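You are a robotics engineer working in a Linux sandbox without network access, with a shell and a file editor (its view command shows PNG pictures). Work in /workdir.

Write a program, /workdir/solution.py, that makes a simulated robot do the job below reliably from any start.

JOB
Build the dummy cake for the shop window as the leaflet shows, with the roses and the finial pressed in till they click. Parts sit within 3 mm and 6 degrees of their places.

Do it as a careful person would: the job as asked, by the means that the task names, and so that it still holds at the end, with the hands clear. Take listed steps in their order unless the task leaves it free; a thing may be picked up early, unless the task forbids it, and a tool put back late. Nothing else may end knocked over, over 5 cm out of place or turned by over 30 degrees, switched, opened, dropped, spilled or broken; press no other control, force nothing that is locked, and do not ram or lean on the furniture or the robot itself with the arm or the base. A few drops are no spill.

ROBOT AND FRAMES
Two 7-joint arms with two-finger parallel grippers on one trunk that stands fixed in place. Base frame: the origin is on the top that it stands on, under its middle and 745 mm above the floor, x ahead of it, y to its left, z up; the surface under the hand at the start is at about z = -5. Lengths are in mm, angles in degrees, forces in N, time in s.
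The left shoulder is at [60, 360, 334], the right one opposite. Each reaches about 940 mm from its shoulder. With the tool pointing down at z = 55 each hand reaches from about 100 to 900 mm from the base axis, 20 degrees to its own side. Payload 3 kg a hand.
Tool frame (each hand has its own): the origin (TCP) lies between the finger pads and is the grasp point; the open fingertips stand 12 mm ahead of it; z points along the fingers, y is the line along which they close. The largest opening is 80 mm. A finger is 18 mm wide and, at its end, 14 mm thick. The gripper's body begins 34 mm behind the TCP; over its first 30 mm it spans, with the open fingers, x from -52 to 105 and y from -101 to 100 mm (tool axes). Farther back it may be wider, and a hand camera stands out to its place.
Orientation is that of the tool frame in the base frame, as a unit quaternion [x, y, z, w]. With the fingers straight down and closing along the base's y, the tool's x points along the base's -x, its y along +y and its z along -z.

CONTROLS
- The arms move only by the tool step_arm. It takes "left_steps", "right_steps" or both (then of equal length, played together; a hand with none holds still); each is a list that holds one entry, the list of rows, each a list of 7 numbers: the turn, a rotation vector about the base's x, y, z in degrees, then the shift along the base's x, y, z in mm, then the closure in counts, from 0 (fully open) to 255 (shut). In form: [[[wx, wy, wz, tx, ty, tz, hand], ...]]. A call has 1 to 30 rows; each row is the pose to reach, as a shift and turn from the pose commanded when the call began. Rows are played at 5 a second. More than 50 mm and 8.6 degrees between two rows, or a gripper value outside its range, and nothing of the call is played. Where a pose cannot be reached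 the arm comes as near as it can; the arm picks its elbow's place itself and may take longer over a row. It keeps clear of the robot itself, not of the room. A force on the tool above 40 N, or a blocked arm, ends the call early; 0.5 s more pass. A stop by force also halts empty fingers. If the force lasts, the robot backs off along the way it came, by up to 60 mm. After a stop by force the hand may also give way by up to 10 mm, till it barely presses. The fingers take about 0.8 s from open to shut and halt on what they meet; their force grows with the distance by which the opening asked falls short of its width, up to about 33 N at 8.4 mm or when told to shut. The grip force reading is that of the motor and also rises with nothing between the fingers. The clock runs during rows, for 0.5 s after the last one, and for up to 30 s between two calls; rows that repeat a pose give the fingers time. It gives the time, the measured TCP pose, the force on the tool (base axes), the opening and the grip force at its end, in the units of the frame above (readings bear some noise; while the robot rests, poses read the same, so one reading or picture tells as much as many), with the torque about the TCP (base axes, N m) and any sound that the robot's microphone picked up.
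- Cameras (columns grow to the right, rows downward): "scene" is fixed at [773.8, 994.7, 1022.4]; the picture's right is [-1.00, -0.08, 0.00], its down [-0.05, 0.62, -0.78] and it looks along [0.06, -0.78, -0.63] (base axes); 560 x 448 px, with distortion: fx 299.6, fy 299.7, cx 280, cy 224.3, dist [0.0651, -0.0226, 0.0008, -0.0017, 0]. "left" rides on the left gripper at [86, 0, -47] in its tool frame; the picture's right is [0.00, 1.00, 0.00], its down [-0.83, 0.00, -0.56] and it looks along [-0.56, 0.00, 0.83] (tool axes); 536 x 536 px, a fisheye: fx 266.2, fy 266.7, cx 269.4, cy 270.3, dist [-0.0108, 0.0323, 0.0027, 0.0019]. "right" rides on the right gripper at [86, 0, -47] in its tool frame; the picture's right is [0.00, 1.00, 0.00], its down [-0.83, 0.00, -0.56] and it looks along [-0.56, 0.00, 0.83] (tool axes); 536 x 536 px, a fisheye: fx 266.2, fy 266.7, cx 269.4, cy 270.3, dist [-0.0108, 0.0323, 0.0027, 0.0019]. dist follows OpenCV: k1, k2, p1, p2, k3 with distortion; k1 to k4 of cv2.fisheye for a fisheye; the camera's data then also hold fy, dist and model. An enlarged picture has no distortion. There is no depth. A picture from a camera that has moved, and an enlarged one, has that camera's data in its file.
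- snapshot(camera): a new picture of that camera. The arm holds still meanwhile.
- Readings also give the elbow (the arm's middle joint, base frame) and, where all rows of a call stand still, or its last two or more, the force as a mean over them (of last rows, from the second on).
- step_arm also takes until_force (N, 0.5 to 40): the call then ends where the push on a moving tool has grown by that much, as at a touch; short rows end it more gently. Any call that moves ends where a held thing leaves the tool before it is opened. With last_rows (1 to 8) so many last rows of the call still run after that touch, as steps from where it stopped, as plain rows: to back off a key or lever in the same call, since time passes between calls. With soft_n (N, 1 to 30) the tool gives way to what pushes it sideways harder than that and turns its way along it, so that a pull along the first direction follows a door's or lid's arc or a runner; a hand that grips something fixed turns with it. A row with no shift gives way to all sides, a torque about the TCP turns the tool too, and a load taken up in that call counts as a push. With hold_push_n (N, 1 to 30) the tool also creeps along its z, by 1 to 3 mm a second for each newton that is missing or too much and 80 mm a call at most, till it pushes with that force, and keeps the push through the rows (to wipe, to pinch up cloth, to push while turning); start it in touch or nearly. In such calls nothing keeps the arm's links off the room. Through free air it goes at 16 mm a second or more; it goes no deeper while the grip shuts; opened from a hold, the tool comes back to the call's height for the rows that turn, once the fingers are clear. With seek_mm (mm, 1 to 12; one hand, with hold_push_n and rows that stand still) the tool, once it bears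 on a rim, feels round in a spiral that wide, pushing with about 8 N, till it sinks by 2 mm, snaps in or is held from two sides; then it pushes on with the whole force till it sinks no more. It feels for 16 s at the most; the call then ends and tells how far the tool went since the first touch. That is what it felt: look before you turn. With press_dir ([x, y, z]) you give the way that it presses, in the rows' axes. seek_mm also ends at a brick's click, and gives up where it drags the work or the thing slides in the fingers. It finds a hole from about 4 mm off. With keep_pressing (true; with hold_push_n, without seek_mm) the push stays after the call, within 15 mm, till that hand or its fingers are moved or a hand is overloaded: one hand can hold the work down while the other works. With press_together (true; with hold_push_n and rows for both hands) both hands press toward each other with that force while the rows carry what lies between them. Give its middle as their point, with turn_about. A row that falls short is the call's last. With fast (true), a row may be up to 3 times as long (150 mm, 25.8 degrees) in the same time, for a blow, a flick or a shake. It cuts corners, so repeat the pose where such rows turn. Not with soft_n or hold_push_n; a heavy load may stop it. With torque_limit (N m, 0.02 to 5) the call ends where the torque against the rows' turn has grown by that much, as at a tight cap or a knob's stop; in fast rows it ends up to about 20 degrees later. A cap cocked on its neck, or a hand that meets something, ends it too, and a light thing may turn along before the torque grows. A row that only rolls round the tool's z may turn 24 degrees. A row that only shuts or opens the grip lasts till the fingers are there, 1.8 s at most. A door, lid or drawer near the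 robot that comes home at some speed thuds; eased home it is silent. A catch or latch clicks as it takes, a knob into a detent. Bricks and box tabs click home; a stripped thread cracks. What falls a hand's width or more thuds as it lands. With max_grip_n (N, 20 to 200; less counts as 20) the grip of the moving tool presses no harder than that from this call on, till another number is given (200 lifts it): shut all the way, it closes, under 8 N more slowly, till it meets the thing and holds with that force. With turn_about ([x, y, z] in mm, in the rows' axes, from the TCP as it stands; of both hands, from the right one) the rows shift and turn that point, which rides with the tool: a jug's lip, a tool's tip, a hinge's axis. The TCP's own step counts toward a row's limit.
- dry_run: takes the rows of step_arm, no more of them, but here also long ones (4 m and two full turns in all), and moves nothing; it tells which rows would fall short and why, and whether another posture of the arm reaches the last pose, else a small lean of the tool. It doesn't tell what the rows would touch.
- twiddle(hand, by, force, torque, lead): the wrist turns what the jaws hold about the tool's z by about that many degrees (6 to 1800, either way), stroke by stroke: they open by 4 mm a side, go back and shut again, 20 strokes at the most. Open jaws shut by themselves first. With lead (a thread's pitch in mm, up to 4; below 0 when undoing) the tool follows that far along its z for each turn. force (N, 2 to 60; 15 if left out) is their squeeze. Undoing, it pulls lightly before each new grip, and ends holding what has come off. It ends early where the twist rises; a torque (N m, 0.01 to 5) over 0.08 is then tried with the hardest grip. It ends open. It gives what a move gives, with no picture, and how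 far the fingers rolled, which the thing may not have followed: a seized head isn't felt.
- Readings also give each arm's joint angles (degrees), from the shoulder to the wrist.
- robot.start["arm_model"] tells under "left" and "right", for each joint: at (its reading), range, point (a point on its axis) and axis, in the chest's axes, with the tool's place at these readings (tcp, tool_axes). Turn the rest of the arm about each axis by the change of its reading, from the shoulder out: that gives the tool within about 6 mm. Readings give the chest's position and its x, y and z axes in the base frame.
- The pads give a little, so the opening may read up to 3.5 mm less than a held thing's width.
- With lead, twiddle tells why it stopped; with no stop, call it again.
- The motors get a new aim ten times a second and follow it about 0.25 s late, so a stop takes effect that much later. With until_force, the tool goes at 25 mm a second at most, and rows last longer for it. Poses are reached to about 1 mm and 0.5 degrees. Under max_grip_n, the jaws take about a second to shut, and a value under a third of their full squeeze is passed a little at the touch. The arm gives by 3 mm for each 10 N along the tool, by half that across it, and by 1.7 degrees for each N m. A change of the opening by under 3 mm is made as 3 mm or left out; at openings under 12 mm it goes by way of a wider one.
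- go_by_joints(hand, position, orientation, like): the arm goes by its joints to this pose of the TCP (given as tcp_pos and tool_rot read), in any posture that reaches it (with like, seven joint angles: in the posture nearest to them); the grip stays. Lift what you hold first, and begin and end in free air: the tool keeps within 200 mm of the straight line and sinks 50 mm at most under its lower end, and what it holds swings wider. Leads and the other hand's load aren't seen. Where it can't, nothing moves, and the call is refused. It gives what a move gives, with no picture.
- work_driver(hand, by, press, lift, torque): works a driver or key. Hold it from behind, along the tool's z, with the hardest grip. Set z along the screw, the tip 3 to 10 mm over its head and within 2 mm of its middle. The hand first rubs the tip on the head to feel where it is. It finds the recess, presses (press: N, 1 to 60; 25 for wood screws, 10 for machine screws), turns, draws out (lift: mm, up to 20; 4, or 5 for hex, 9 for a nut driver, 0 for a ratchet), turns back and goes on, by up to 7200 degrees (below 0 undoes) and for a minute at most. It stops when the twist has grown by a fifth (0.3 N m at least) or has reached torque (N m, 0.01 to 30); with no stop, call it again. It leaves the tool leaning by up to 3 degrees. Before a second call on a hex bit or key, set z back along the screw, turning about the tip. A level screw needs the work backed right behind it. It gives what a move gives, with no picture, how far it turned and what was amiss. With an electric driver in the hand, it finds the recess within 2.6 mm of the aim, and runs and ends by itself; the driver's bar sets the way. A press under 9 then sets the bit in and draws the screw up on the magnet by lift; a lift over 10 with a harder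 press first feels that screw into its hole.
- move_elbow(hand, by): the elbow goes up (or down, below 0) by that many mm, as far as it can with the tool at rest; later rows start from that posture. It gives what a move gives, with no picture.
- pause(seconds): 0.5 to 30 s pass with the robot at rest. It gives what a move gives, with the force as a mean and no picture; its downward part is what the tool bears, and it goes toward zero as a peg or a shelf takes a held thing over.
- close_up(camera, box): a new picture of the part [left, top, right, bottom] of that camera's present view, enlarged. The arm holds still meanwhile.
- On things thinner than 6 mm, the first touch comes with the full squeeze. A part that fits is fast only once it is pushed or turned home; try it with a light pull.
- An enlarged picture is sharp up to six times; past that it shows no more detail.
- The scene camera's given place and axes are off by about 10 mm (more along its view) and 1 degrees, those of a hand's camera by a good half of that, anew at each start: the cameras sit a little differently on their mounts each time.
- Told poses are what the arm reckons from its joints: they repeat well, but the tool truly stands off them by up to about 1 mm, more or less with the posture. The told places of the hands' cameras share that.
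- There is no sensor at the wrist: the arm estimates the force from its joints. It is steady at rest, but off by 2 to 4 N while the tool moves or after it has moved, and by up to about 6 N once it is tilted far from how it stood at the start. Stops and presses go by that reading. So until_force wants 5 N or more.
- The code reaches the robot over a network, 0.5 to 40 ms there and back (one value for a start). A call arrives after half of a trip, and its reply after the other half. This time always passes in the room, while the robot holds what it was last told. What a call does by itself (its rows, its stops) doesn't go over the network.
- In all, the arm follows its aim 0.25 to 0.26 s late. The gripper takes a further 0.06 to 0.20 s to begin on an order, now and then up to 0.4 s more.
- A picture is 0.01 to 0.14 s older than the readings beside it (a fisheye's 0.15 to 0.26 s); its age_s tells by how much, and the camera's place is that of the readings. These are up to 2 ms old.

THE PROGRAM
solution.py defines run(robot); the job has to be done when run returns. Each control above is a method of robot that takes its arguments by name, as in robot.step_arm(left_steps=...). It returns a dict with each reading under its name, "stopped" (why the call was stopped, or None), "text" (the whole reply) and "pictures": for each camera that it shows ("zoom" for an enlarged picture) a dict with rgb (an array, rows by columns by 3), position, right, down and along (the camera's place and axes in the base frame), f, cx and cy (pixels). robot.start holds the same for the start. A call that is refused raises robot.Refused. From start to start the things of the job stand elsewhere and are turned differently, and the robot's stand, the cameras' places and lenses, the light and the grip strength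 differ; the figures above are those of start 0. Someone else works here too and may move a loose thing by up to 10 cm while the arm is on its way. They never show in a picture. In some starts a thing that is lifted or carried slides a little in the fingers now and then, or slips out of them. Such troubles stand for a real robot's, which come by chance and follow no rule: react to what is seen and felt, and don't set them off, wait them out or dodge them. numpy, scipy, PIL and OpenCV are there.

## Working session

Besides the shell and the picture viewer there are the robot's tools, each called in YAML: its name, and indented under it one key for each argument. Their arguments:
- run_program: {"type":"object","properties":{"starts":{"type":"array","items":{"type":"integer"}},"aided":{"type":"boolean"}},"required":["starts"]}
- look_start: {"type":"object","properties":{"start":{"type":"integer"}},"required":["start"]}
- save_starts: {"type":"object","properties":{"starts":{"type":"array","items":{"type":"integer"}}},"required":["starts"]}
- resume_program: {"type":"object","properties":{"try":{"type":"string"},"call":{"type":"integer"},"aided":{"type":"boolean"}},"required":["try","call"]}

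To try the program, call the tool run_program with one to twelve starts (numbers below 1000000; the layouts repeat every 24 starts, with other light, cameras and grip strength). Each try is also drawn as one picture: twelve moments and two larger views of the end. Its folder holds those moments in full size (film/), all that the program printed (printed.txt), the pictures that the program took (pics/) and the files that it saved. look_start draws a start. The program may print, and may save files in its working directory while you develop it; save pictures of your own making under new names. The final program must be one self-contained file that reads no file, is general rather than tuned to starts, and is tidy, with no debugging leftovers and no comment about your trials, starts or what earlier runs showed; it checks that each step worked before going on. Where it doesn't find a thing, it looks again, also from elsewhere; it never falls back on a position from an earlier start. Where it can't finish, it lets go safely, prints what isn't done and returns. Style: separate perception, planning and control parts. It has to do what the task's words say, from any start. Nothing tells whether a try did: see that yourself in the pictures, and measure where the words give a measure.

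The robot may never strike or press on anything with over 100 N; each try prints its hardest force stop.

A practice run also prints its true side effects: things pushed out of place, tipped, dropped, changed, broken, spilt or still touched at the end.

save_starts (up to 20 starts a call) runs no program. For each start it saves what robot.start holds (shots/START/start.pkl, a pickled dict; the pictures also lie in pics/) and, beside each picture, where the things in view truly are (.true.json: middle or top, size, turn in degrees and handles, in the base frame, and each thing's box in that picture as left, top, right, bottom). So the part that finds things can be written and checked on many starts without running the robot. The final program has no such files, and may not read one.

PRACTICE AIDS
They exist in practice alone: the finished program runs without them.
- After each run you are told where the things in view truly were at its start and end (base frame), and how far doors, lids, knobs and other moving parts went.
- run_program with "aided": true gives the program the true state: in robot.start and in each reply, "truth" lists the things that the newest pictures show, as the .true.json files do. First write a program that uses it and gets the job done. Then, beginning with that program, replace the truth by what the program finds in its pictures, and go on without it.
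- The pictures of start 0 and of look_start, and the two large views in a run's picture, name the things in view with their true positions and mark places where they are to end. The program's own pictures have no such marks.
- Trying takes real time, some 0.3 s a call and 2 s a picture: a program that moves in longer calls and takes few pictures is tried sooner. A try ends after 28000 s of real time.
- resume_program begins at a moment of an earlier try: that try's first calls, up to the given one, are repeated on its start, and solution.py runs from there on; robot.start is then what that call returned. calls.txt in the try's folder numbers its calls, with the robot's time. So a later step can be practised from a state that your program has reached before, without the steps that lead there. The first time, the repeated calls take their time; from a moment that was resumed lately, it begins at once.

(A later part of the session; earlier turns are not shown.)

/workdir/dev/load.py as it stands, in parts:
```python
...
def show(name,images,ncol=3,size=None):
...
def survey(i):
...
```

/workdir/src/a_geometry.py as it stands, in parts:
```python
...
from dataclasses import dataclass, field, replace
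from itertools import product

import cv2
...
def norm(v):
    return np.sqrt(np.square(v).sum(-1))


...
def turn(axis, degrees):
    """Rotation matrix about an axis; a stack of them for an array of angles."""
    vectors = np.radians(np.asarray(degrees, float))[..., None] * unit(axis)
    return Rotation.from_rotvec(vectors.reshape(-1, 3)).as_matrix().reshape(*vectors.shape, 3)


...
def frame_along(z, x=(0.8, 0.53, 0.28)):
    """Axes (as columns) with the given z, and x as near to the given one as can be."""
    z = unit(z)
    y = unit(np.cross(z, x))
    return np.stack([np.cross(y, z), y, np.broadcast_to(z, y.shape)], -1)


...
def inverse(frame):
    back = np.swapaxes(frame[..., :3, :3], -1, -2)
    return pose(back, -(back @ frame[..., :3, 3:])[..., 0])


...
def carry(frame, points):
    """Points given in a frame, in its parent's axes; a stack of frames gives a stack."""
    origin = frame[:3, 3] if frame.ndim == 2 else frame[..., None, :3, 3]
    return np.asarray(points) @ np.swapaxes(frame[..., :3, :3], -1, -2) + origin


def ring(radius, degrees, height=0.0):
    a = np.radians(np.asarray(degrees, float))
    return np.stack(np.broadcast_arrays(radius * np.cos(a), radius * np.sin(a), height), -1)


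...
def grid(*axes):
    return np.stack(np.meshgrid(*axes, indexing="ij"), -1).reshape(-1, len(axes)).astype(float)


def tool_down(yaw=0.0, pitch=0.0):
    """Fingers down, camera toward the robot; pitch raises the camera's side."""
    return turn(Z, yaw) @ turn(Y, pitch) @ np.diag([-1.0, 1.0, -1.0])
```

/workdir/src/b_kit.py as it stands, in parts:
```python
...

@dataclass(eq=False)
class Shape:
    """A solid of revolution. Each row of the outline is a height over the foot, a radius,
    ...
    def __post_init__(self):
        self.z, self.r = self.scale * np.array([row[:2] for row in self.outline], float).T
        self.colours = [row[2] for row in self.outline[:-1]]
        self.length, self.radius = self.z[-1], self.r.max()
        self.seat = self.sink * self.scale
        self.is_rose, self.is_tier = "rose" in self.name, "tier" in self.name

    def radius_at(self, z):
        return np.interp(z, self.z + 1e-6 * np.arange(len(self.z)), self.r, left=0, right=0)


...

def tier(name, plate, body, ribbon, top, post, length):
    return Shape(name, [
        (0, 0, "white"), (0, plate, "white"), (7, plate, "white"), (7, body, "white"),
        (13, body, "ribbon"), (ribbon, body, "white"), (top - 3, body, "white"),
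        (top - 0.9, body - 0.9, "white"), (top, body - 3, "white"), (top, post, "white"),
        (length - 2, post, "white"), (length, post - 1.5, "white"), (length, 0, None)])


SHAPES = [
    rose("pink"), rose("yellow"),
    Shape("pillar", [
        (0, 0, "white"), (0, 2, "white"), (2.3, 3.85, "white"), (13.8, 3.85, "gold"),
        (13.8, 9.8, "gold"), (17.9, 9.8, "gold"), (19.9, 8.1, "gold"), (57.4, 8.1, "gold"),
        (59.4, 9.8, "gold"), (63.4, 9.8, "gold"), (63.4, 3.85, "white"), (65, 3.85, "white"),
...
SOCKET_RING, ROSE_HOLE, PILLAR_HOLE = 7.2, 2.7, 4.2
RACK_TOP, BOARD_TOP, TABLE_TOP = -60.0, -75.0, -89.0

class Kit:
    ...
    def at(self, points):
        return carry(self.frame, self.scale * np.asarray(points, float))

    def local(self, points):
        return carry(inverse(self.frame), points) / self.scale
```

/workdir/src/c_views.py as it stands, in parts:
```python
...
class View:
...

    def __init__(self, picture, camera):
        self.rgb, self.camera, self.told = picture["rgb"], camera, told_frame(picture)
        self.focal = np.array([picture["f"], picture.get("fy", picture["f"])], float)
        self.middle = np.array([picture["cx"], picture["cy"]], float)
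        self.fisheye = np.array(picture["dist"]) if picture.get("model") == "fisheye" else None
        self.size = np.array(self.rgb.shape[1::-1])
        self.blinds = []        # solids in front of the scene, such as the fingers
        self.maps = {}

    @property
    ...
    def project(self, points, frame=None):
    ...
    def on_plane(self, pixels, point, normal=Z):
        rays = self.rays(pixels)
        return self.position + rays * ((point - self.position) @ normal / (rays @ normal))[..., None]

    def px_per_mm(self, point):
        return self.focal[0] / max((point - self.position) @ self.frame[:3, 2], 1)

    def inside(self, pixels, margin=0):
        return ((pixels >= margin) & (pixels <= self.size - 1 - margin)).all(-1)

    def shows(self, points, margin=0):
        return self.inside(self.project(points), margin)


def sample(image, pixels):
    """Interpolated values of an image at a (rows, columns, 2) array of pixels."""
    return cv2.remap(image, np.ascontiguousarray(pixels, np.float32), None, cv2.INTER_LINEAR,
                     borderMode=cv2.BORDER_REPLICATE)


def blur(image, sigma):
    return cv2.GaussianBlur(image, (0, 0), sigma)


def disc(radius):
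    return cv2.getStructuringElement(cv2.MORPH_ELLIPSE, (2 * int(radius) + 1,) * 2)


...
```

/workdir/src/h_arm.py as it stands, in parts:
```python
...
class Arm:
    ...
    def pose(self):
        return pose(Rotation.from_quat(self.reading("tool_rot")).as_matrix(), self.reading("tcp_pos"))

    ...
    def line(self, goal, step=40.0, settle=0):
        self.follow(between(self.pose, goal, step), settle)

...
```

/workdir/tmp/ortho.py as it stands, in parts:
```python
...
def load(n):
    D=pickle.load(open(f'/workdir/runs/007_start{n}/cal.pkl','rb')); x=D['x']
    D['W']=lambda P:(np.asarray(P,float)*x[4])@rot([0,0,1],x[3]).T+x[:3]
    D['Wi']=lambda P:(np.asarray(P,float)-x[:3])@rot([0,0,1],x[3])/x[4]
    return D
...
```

View /workdir/tmp/v.png

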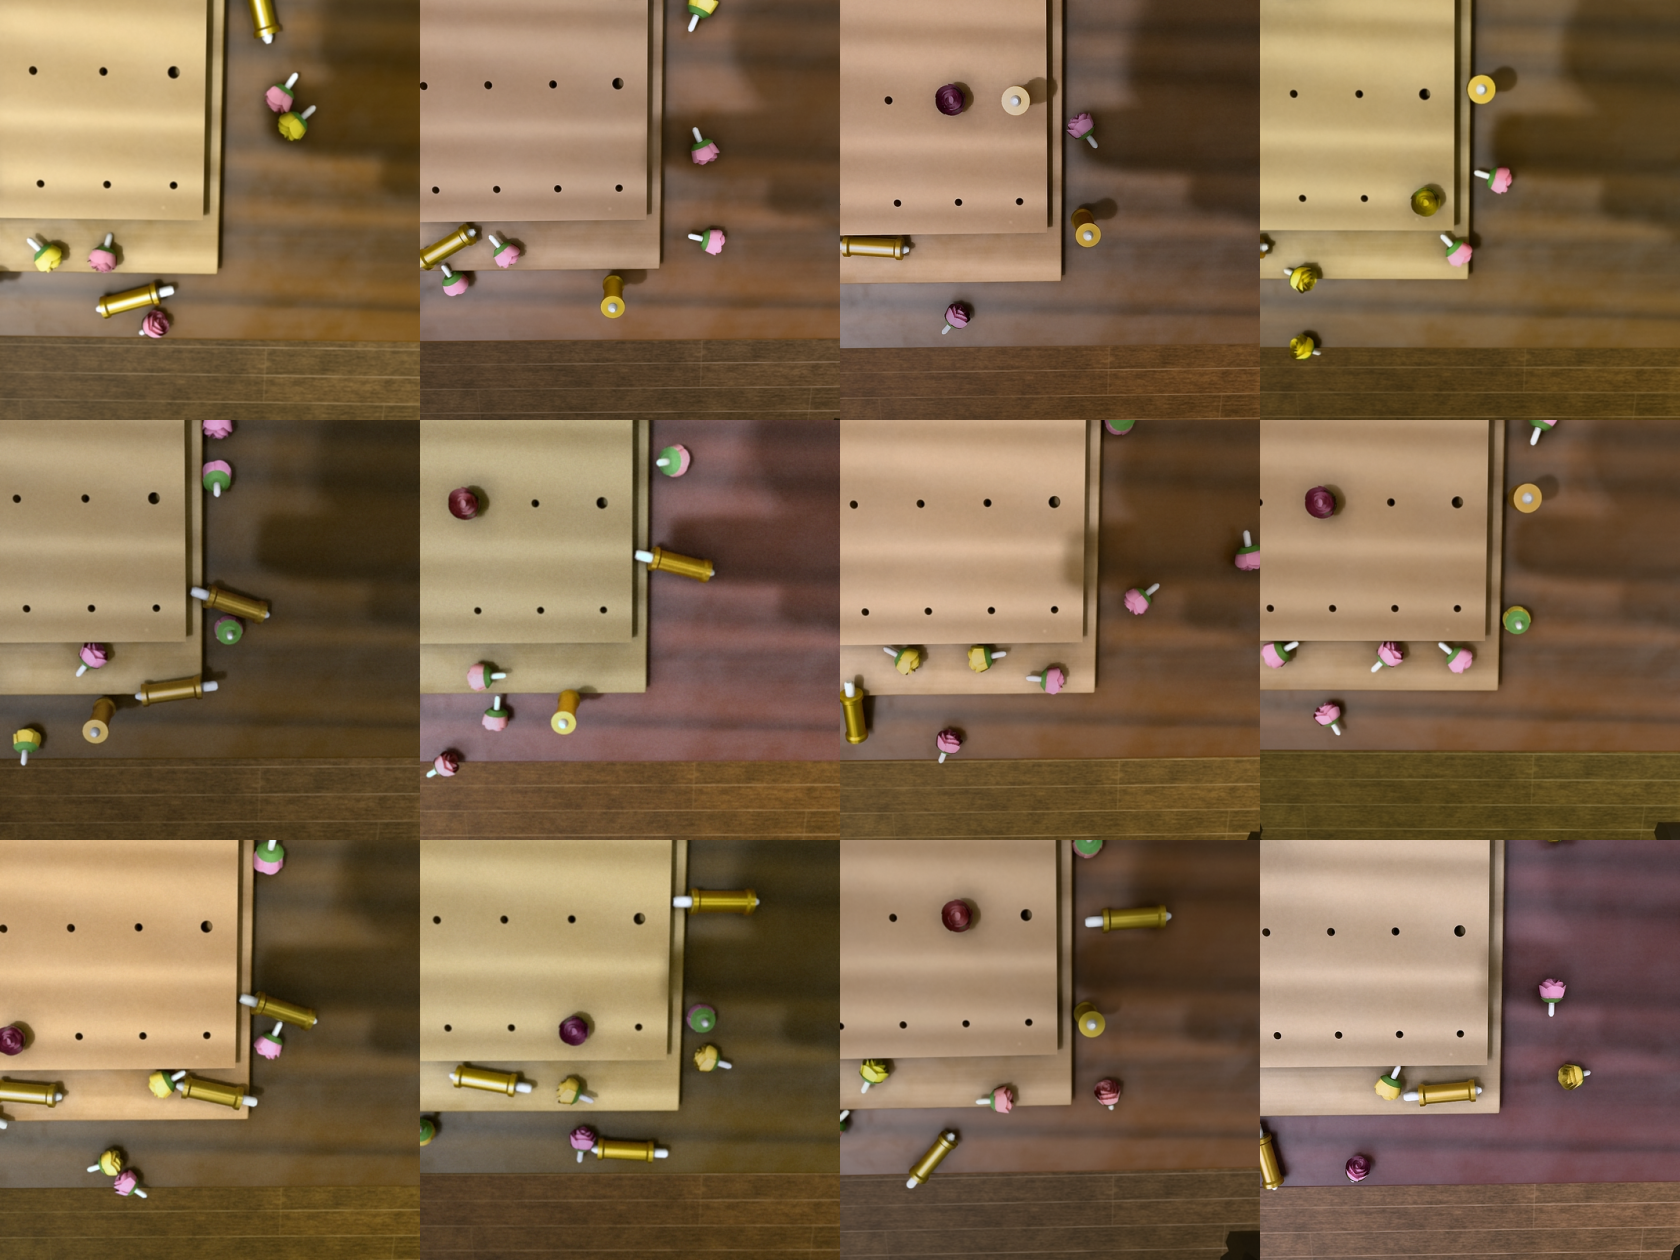

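```bash
cd /workdir && python3 - <<'EOF'
exec(open('/workdir/dev/load.py').read())
ims=[]
for i in range(14):
    kit,V,T=survey(i)
    im=np.full((300,300,3),40,np.uint8); 
    for t in (-2,-1,0): cv2.line(im,(0,int(60-t*80)),(300,int(60-t*80)),(90,90,90))
    for t in (-.5,0,.5,1): cv2.line(im,(int(110+t*140),0),(int(110+t*140),300),(90,90,90))
    bgp=[]
    for v in V['left']['tiles']:
        rgb=blur(v.rgb.astype(np.float32),.7)/v.camera.white
        l=np.log(rgb+8); a=l[...,0]-l[...,1]; b=l[...,2]-l[...,1]
        m=np.zeros(a.shape,np.uint8); m2=m.copy()
        for t in T[2:]:
            p=np.array(t['centre']); c=tuple(v.project(p).astype(int).tolist())
            if v.shows(p,-100): cv2.circle(m,c,int((15 if 'rose' in t['name'] else 8)*v.px_per_mm(p)),1,-1); cv2.circle(m2,c,int(45*v.px_per_mm(p)),1,-1)
        g=np.hypot(cv2.Sobel(b,-1,1,0),cv2.Sobel(b,-1,0,1))+np.hypot(cv2.Sobel(a,-1,1,0),cv2.Sobel(a,-1,0,1))
        k=(m>0)&(g<1.0)
        X_=np.clip(110+a*140,0,299).astype(int); Y_=np.clip(60-b*80,0,299).astype(int)
        im[Y_[k],X_[k]]=np.clip(rgb[k],0,255)
        P=kit.local(v.on_plane(grid(range(536),range(536))[:,::-1],kit.at([0,0,-80]))).reshape(536,536,3)
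        k=(m2==0)&(P[...,0]>-140)&(P[...,0]<200)&(P[...,1]>150)&(P[...,1]<520)
        bgp.append(np.c_[Y_[k],X_[k]])
    bgp=np.vstack(bgp); H=np.zeros((300,300),np.float32); np.add.at(H,tuple(bgp.T),1)
    cv2.drawContours(im,cv2.findContours((blur(H,1)>8).astype(np.uint8),cv2.RETR_LIST,1)[0],-1,(0,255,255))
    cv2.putText(im,str(i),(5,20),0,.6,(255,255,255)); ims.append(im)
show('v',ims,5)
EOF
```

```text
(no output)
```

View /workdir/tmp/v.png

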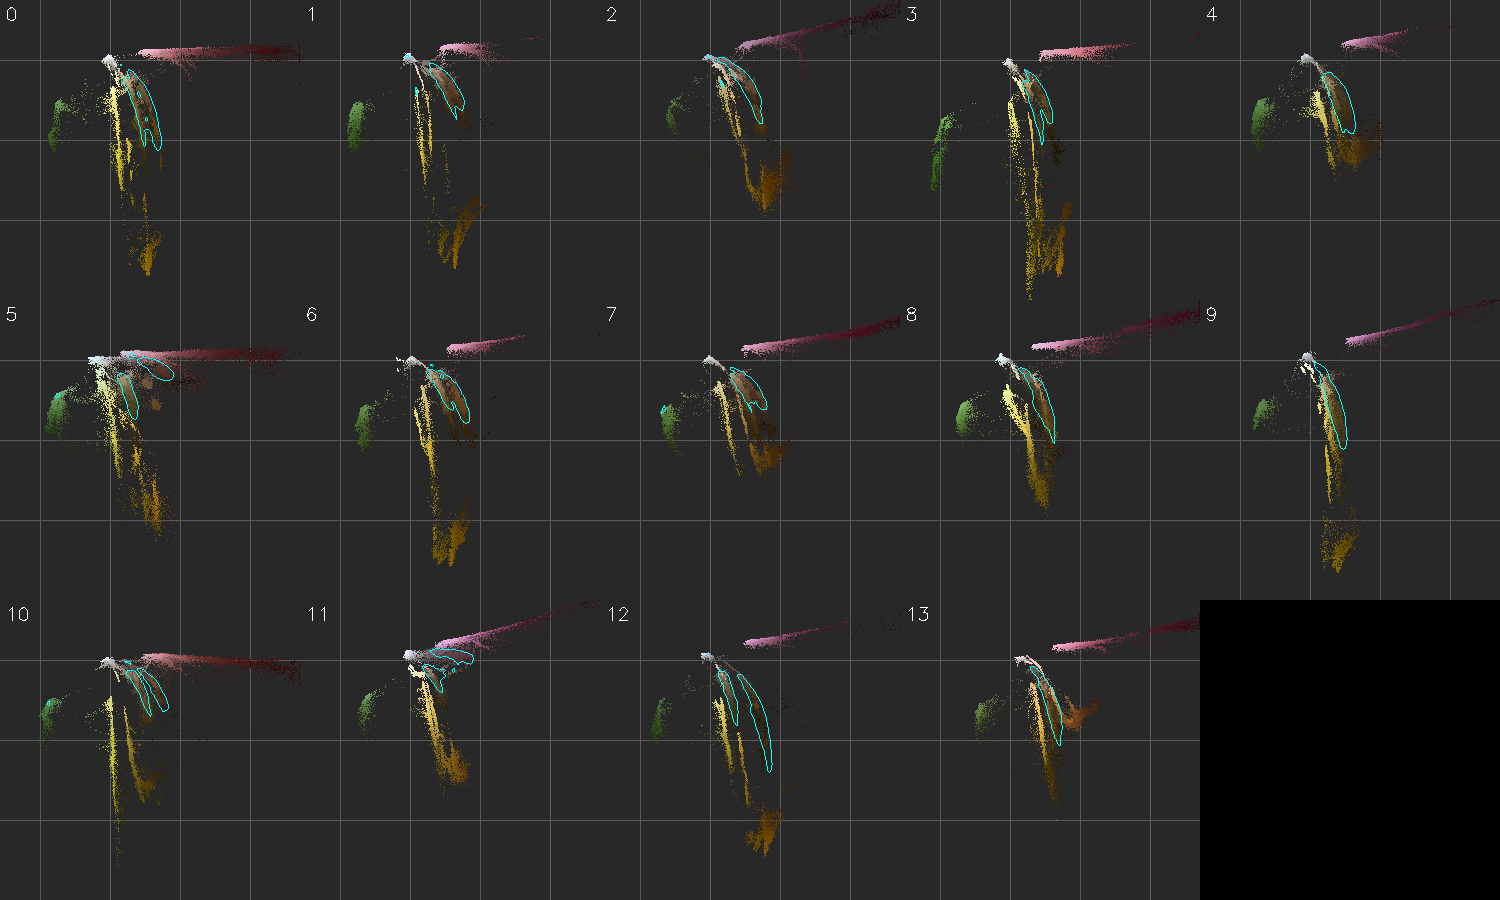

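```bash
cd /workdir && cat > tmp/ev.py <<'EOF'
exec(open('/workdir/dev/load.py').read())
def evidence(v,kit):
    ppm=v.px_per_mm(v.on_plane(v.size/2,kit.at([0,0,-80])))
    rgb=blur(v.rgb.astype(np.float32),.7)/v.camera.white.astype(np.float32)
    f=min(1,0.4/ppm)
    small=cv2.resize(v.rgb,None,fx=f,fy=f,interpolation=cv2.INTER_AREA)
    small=cv2.medianBlur(cv2.copyMakeBorder(small,12,12,12,12,cv2.BORDER_REFLECT),25)[12:-12,12:-12]
    bg=cv2.resize(small,tuple(v.size.tolist())).astype(np.float32)/v.camera.white.astype(np.float32)
    R,G,B=rgb.transpose(2,0,1)+8; r,g,b=bg.transpose(2,0,1)+8
    top=lambda x:cv2.dilate(x,disc(3*ppm))
    a=np.log(R/G); s=np.log(G/B)
    green=np.minimum((-a-0.12)/0.12,(G-R-5)/5)
    yellow=np.maximum((G-B-top(g-b)*1.15-12)/12,(s-top(np.log(g/b))-0.6)/0.3)
    yellow=np.minimum(yellow,np.minimum(-green,(s-0.25)/.1))
    mag=lambda R,G,B:0.5*R+B-1.5*G
    pink=np.minimum((mag(R,G,B)-np.maximum(top(mag(r,g,b)),0)-10)/10,(a-0.1)/0.08)
    white=np.minimum((0.2-np.hypot(a*1.3,s))/0.08,(B-b*1.1-12)/15)
    return np.clip(np.dstack([white,green,pink,yellow]),-1,1)
def paint(E):
    C=np.array([[1,1,1],[0,1,0],[1,.2,.8],[1,.8,0]])
    return (((E.max(2)+1)/2)**2)[...,None]*C[E.argmax(2)]
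if __name__=='__main__':
    ims=[]
    for i in range(14):
        kit,V,T=survey(i)
        ims.append(paint(evidence(V['left']['tiles'][3],kit))[:,:430])
    show('v',ims,5,340)
EOF
python3 tmp/ev.py
```

```text
(no output)
```

View /workdir/tmp/v.png

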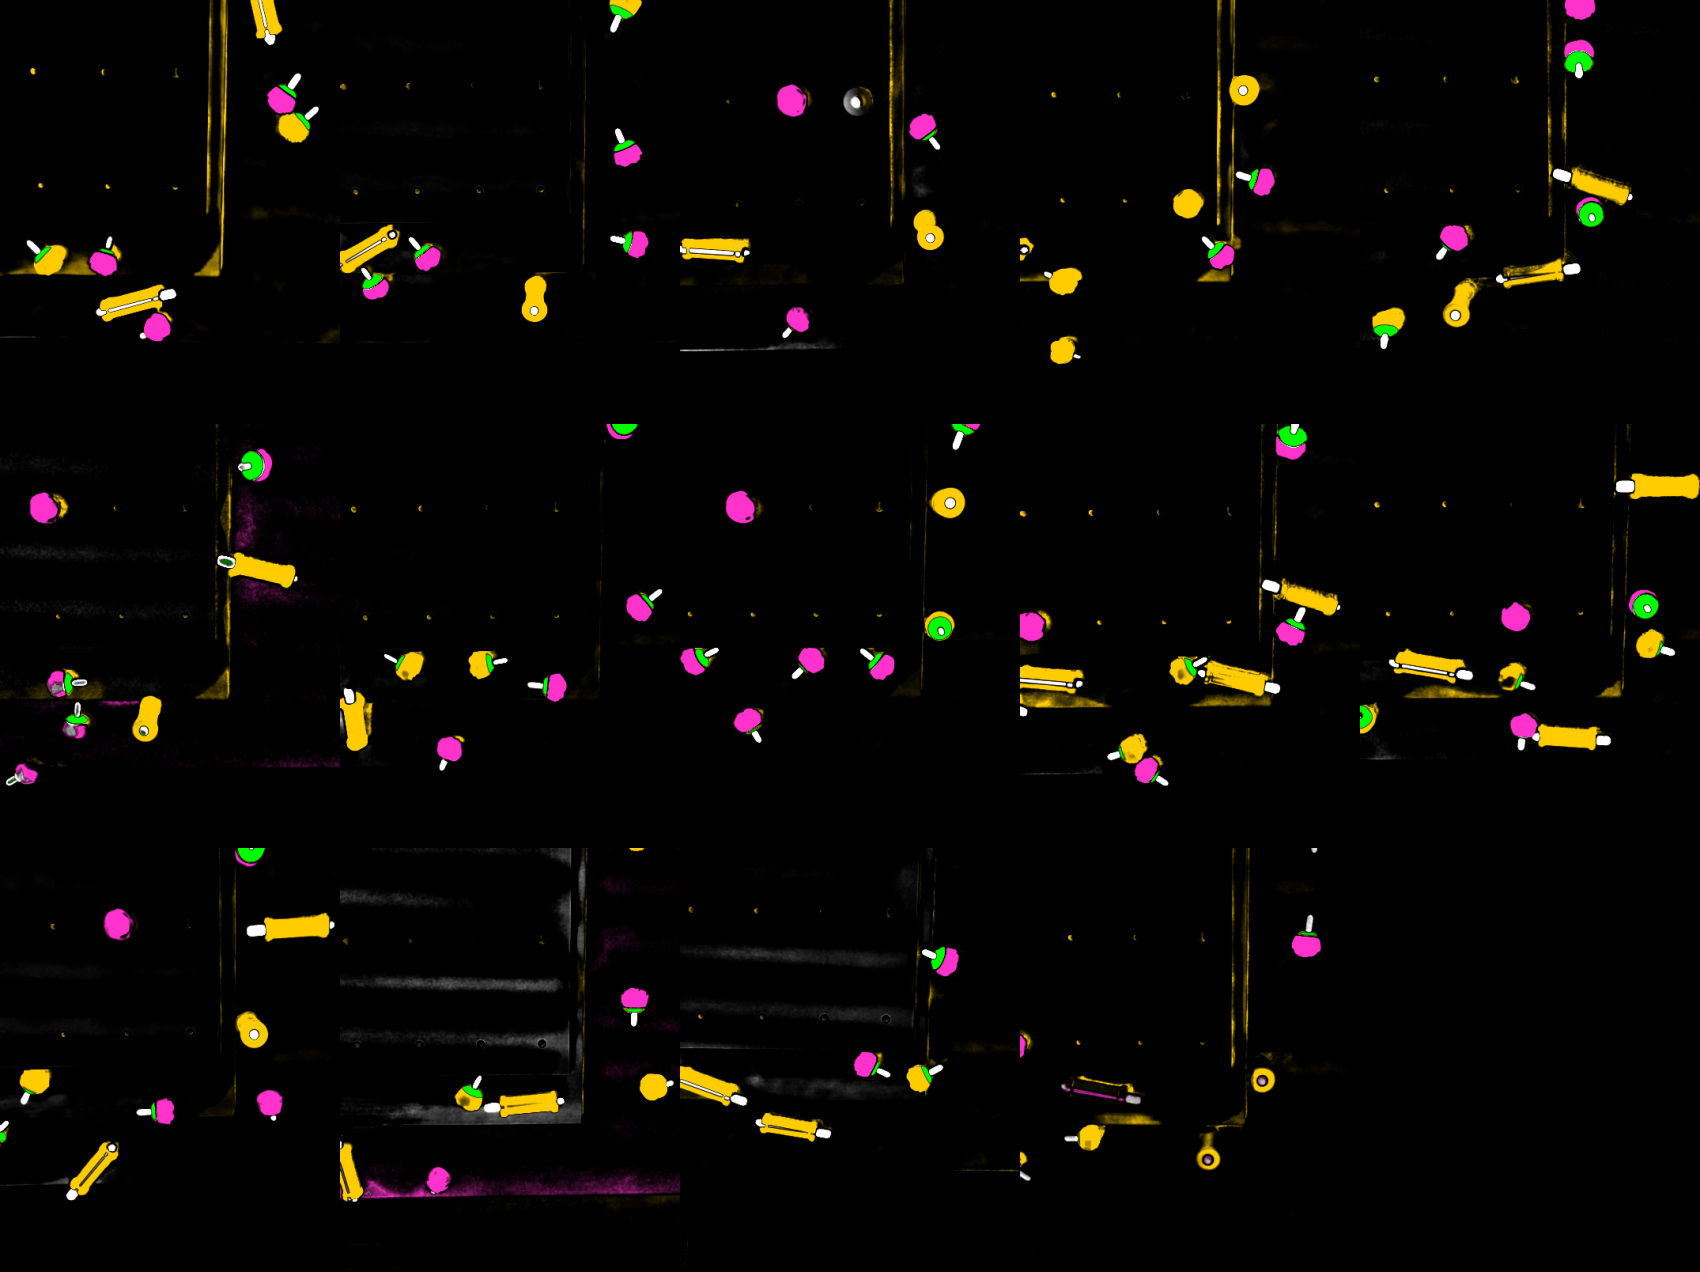

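```bash
cd /workdir && cat > tmp/leaf.py <<'EOF'
exec(open('/workdir/dev/load.py').read())
rng=np.random.default_rng(0)
ims=[]
for i in range(14):
    kit,V,T=survey(i)
    views=V['left']['wide']+V['right']['wide']+[V[h]['tiles'][k] for h in V for k in(0,4)]
    Bs=[np.log(blur(v.rgb[...,2].astype(np.float32),.7)+10) for v in views]
    tz=kit.at([0,0,-89])[2]
    def pts(x,d):
        F=pose(turn(Z,x[:,2])@turn(Y,-x[:,4]),np.c_[x[:,:2],tz+x[:,5]])
        u=np.r_[np.linspace(-.95,.95,16),[1]*10,[-1]*10]; h=np.r_[[0]*16,np.linspace(10,200,10),np.linspace(10,200,10)]
        y=u*x[:,3:4]+np.trunc(u)*d; z=h-(h==0)*d+0*y
        return carry(F,np.stack([0*y,y,z],-1))
    def score(x,d):
        a,b=pts(x,-d),pts(x,d); s=0
        for v,B in zip(views,Bs):
            pa,pb=v.project(a),v.project(b); ok=v.inside(pa)&v.inside(pb)&((norm(pb-268)<290)|(v.fisheye is None))
            s=s+(np.clip(sample(B,pa)-sample(B,pb),-.3,1.2)*ok).sum(1)
        return s
    g=grid(np.arange(-300,-120,12),np.arange(-150,151,15),np.arange(-20,21,4))
    x=np.c_[kit.at(g*[1,1,0])[:,:2],g[:,2]+kit.yaw,np.tile([205,17,0],(len(g),1))]
    for d in np.geomspace(20,1,30):
        x=x[np.argsort(-score(x,d))[:20]]; best=x[:1]
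        x=np.vstack([x,np.repeat(x,20,0)+rng.normal(size=(400,6))*d*np.array([.3,.3,.1,.3,.15,.2])])
    print(i,kit.local(np.r_[best[0,:2],0])[:2],best[0,2]-kit.yaw,best[0],round(kit.scale,3),score(best,2))
    if i in(0,1,5):
        for v in views[1],views[3],views[4]:
            im=v.rgb.copy()
            for p in v.project(pts(best,0))[0]: cv2.circle(im,tuple(np.clip(p,-9,999).astype(int).tolist()),2,(0,0,255),-1)
            ims.append(im[:380])
show('v',ims,3,400)
EOF
python3 tmp/leaf.py
```

```text
0 [-211.29   29.46] 10.087128128343146 [366.59  53.03  13.18 202.63  30.45   5.14] 1.003 [176.96]
1 [-160.52   -9.59] 1.3194212776819332 [366.08 -92.34   3.34 195.33  30.35   4.54] 0.945 [176.04]
2 [-205.5   -44.59] -6.0284889818331715 [307.72  -1.79   0.71 211.43  29.36   3.7 ] 0.973 [175.65]
3 [-208.46 -132.17] -16.135315905206507 [ 364.14 -226.36  -18.06  194.39   30.08    3.45] 0.955 [138.91]
4 [-180.18   -5.85] -4.070109916826923 [349.82 -75.03  -9.64 217.8   30.02   4.62] 0.998 [194.52]
5 [-199.04   26.57] -7.456228463592607 [ 361.28 -141.41  -12.79  217.66   28.69    1.89] 0.965 [150.74]
6 [-193.35   85.93] -4.106515822441112 [307.01 104.98  -4.48 204.51  29.29   3.05] 0.983 [191.94]
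7 [-206.45   -9.29] 8.51359931747939 [ 390.57 -108.32    8.84  203.27   29.92    4.59] 1.003 [166.46]
8 [-163.29   -5.01] 1.2659832069451653 [ 345.65 -121.97    4.21  214.68   30.41    5.52] 0.974 [187.95]
9 [-197.85   30.99] 6.394661751722599 [306.63 -20.88   3.66 198.4   30.12   4.19] 0.996 [191.31]
10 [-210.99   19.34] 6.694454762033984 [331.61 -33.28   1.44 217.73  24.76  -1.17] 0.979 [165.15]
11 [-198.63  -27.51] 2.2489461100459733 [323.26 -49.56   3.45 196.72  29.65   4.45] 0.945 [167.17]
12 [-198.68  -33.75] -1.206799372176993 [352.58   4.97  -0.59 217.39  25.86  -3.44] 0.967 [177.15]
13 [-195.51   -0.23] 5.307926382089094 [322.71  -7.46  -0.58 197.69  30.83   5.21] 0.973 [191.85]
```

View /workdir/tmp/v.png

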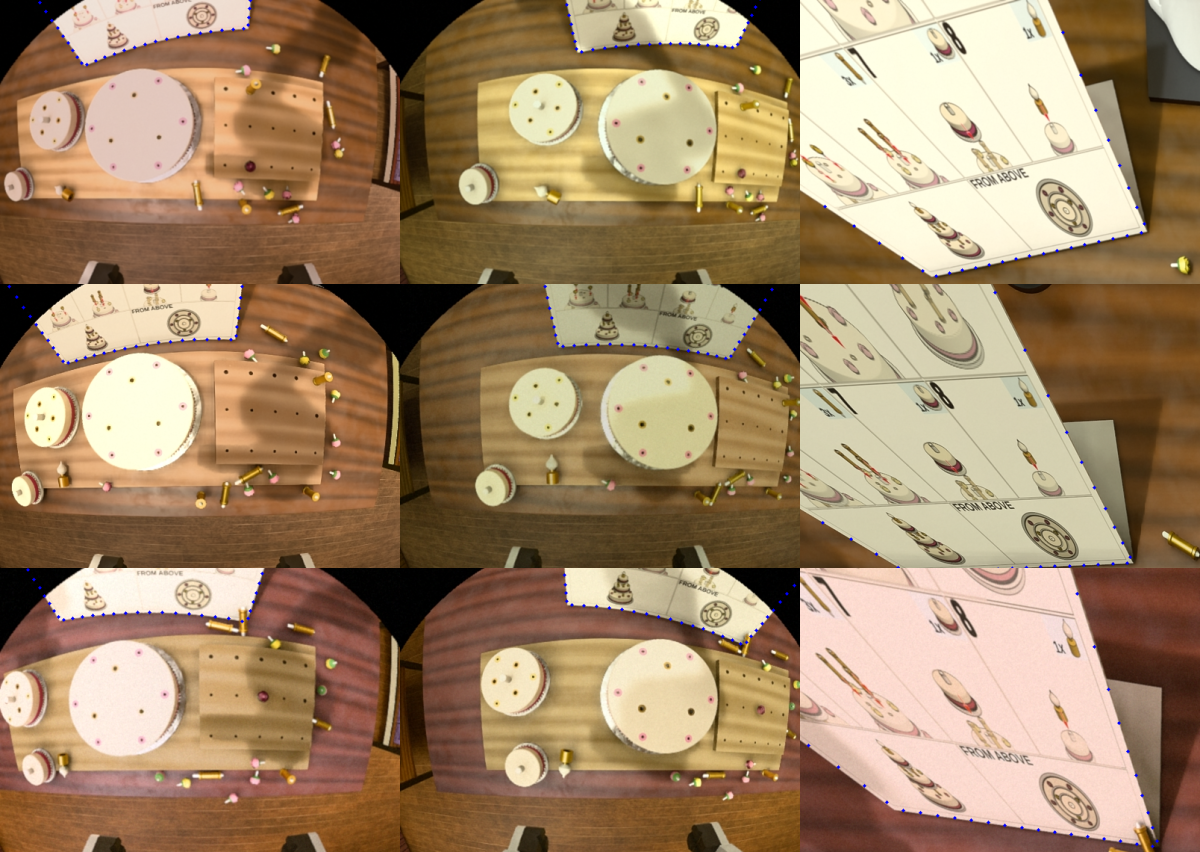

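```bash
cd /workdir
python3 - <<'EOF'
exec(open('/workdir/dev/load.py').read())
for i in (0,5,13,11):
    kit,V,T=survey(i)
    icing = kit.at(ring(np.array([[20], [40], [72]]), np.arange(0, 360, 20)))
    print(i,[tuple(np.median(sample(v.rgb,v.project(icing)).reshape(-1,3),0).astype(int).tolist()) for h in V for v in V[h]['cal'][::2]])
    for h,sg in(('left',1),('right',-1)):
        side=kit.at(ring(107,sg*np.arange(50,131,10),np.array([[-10],[-20]]))); v=V[h]['cal'][0]
        print('  side',np.median(sample(v.rgb,v.project(side)).reshape(-1,3),0), 'board',np.median(sample(v.rgb,v.project(kit.at(ring(135,np.arange(-20,20,2),-75))[None]))[0],0))
EOF
```

```text
0 [(204, 202, 177), (197, 195, 171), (204, 201, 176), (252, 252, 216), (182, 176, 139), (171, 163, 129)]
  side [132.5 115.   77. ] board [181.5 155.5  97. ]
  side [190.  180.5 140. ] board [215.5 184.5 105. ]
5 [(254, 218, 205), (248, 211, 197), (247, 211, 198), (243, 210, 196), (238, 198, 172), (243, 202, 176)]
  side [172.5 128.5  93. ] board [197.5 154.  110. ]
  side [221.5 178.5 153. ] board [178. 136.  90.]
13 [(255, 249, 208), (255, 251, 209), (255, 241, 200), (255, 241, 199), (214, 177, 139), (226, 187, 146)]
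  side [177.5 138.   94. ] board [186.5 141.5  80. ]
  side [226.5 180.5 135.5] board [179. 129.  66.]
11 [(243, 235, 202), (245, 237, 202), (244, 235, 201), (225, 219, 186), (214, 203, 161), (229, 217, 173)]
  side [171. 149. 102.] board [192.  163.  126.5]
  side [195.  178.5 135. ] board [167.  139.5  98. ]
```

```bash
cd /workdir && python3 - <<'EOF'
import re
p='src/a_geometry.py'; s=open(p).read()
s=s.replace("from itertools import product\n","from functools import cached_property\nfrom itertools import product\n")
s=s.replace('''def tool_down(''','''def climb(score, guesses, spreads, keep=12, brood=20):
    """Improves rows of parameters by random steps of shrinking spread. Gives the kept rows,
    the best first. score takes the rows and the present spread."""
    random = np.random.default_rng(0)
    for spread in spreads:
        best = guesses[np.argsort(-score(guesses, spread))[:keep]]
        young = np.repeat(best, brood, axis=0)
        guesses = np.vstack([best, young + spread * random.normal(size=young.shape)])
    return best


def tool_down(''')
open(p,'w').write(s)

p='src/b_kit.py'; s=open(p).read()
s=s.replace('''        self.colours = [row[2] for row in self.outline[:-1]]
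''','''        self.z = self.z + 0.002 * np.arange(len(self.z))     # so that every band is a cone
        self.colours = np.array([COLOURS.index(row[2]) for row in self.outline[:-1]])
''')
s=s.replace('''@dataclass(eq=False)
class Shape:''','''COLOURS = ["white", "green", "pink", "yellow", "gold", "icing", "trim"]


@dataclass(eq=False)
class Shape:''')
s=s.replace('''        return np.interp(z, self.z + 1e-6 * np.arange(len(self.z)), self.r, left=0, right=0)
''','''        return np.interp(z, self.z, self.r, left=0, right=0)

    def cast(self, origins, rays):
        """How far each ray runs till it meets the surface (or infinity), and the band it meets."""
        (ox, oy, oz), (dx, dy, dz) = (np.moveaxis(v, -1, 0)[..., None] for v in (origins, rays))
        slope = np.diff(self.r) / np.diff(self.z)
        p, q = slope * dz, self.r[:-1] + slope * (oz - self.z[:-1])
        square = (q * dx - p * ox) ** 2 + (q * dy - p * oy) ** 2 - (ox * dy - oy * dx) ** 2
        run = (p * q - ox * dx - oy * dy - np.sqrt(abs(square))) / (dx * dx + dy * dy - p * p + 1e-12)
        z = oz + run * dz
        run = np.where((square > 0) & (z >= self.z[:-1]) & (z <= self.z[1:]), run, np.inf)
        return run.min(-1), run.argmin(-1)
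''')
s=re.sub(r'def tier\(.*?\n\n\n','''def tier(name, plate, body, ribbon, top, post, length):
    return Shape(name, [
        (0, 0, "trim"), (0, plate, "trim"), (7, plate, "trim"), (7, body, "trim"),
        (ribbon, body, "icing"), (top - 3, body, "icing"), (top - 0.9, body - 0.9, "icing"),
        (top, body - 3, "icing"), (top, post, "icing"), (length - 2, post, "icing"),
        (length, post - 1.5, "icing"), (length, 0, None)])


''',s,flags=re.S)
s=s[:s.index('RACK_TOP, BOARD_TOP')]+'''RACK_SOCKETS = grid([-78.3, 0, 83.2], 171.2 + 50.85 * np.arange(5), [-59.9])
RACK_TAKES_PILLAR = np.isin(np.arange(15), [0, 1, 2, 3, 4, 9])
BOTTOM_TIER = Shape("bottom tier", [
    (0, 0, "trim"), (0, 122, "trim"), (7, 122, "trim"), (7, 112, "trim"), (13, 112, "trim"),
    (13, 108, "icing"), (75.4, 108, "icing"), (75.4, 0, None)])
# Opposite corners of the blocks that loose parts can lie on.
TABLE = np.array([[-480, -620, -130], [235, 620, -89.5]])
BOARD = np.array([[-131.3, -410, -89.5], [160, 410, -75.4]])
RACK = np.array([[-105, 148, -75.4], [110, 398, -59.9]])


@dataclass(eq=False)
class Part:
    """A shape at a place: the middle of its foot and the direction from there to its top."""
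    shape: Shape
    foot: np.ndarray
    axis: np.ndarray

    def at(self, z):
        return self.foot + np.multiply.outer(z, self.axis)

    @property
    def centre(self):
        return self.at(self.shape.length / 2)

    @property
    def frame(self):
        return pose(frame_along(self.axis), self.foot)

    def carried(self, frame):
        return Part(self.shape, carry(frame, self.foot), frame[:3, :3] @ self.axis)

    def hulls(self, margin=0.0):
        """The corner points of convex pieces that together make up the part."""
        circles = carry(self.frame, ring(self.shape.r[:, None] + margin, np.arange(0, 360, 10),
                                         self.shape.z[:, None]))
        return list(np.concatenate([circles[:-1], circles[1:]], 1))


def over(block, points):
    return ((points[..., :2] >= block[0, :2]) & (points[..., :2] <= block[1, :2])).all(-1)


class Kit:
    """Where the fixed part of the kit stands and how large everything is."""

    def __init__(self, centre, yaw, scale):
        self.centre, self.yaw, self.scale = np.array(centre, float), yaw, scale
        self.frame = pose(turn(Z, yaw), centre)
        self.shapes = {s.name: replace(s, scale=scale) for s in SHAPES}
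        self.bottom_tier = Part(replace(BOTTOM_TIER, scale=scale), self.at(BOARD[1] * Z), Z)

    def at(self, points):
        return carry(self.frame, self.scale * np.asarray(points, float))

    def local(self, points):
        return carry(inverse(self.frame), points) / self.scale

    def ground(self, points):
        """The height of the table, the board or the rack under each point."""
        p = self.local(points)
        rows, columns = (abs(p[..., i:i + 1] - np.unique(RACK_SOCKETS[:, i])).min(-1) for i in (0, 1))
        on_rack = over(RACK, p) & (np.hypot(rows, columns) > PILLAR_HOLE)
        heights = np.where(on_rack, RACK[1, 2], np.where(over(BOARD, p), BOARD[1, 2], TABLE[1, 2]))
        return self.centre[2] + self.scale * heights


'''
open(p,'w').write(s)

p='src/c_views.py'; s=open(p).read()
s=s[:s.index("    icing = kit.at(ring(np.array")]+'''    icing = kit.at(ring(np.c_[[30, 72, 105]], np.arange(0, 360, 20), np.c_[[0, 0, -20]]))
    colours = np.vstack([sample(s[0].rgb, s[0].project(icing)).reshape(-1, 3) for s in sightings]) + 1.0
    colours = colours[colours.max(1) <= max(243, np.percentile(colours.max(1), 3))]
    colours = colours[colours.max(1) >= np.median(colours.max(1))]
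    for camera in cameras:
        camera.white = np.median(colours / colours[:, 1:2], axis=0)
    return kit


'''
s=s.replace('''        self.blinds = []        # solids in front of the scene, such as the fingers
        self.maps = {}
''','''        self.blinds = blinds        # convex solids in front of the scene, as corner points
        self.evidence = None
''').replace("def __init__(self, picture, camera):","def __init__(self, picture, camera, blinds=()):")
s=s.replace('''        return self.inside(self.project(points), margin)
''','''        return self.inside(self.project(points), margin)

    def clear_of(self, hulls):
        """A mask of the pixels, off the picture's border, that none of these solids covers."""
        mask = np.pad(np.ones(self.size[::-1] - 2, np.uint8), 1)
        for hull in hulls:
            pixels = np.clip(self.project(hull), -2e4, 2e4).round().astype(np.int32)
            cv2.fillConvexPoly(mask, cv2.convexHull(pixels), 0)
        return mask
''')
open(p,'w').write(s)
EOF
rm runs/01*/kit.pkl
python3 - <<'EOF'
exec(open('/workdir/dev/load.py').read())
kit,V,T=survey(3)
v=V['left']['wide'][0]
tool=pose(Rotation.from_quat(v.state['left_tool_rot']).as_matrix(),v.state['left_tcp_pos'])
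im=cv2.resize(v.rgb,None,fx=3,fy=3,interpolation=cv2.INTER_CUBIC)
for sg in(1,-1):
  for box in (grid([-9,9],[40,54],[-6,12]),):
    px=(v.project(carry(tool,box*[1,sg,1]))+.5)*3
    cv2.polylines(im,[cv2.convexHull(px.astype(np.int32))],True,(0,255,0))
for y in range(40,101,10):
    for z in range(-40,1,10):
        p=(v.project(carry(tool,[9,y,z]))+.5)*3; cv2.circle(im,tuple(p.astype(int).tolist()),2,(0,0,255),-1)
show('v',[im[950:]],1)
print(inverse(tool)@v.frame)
EOF
```

```text
[[ -0.    -0.83  -0.56  91.53]
 [  1.    -0.    -0.     8.79]
 [ -0.    -0.56   0.83 -39.69]
 [  0.     0.     0.     1.  ]]
```

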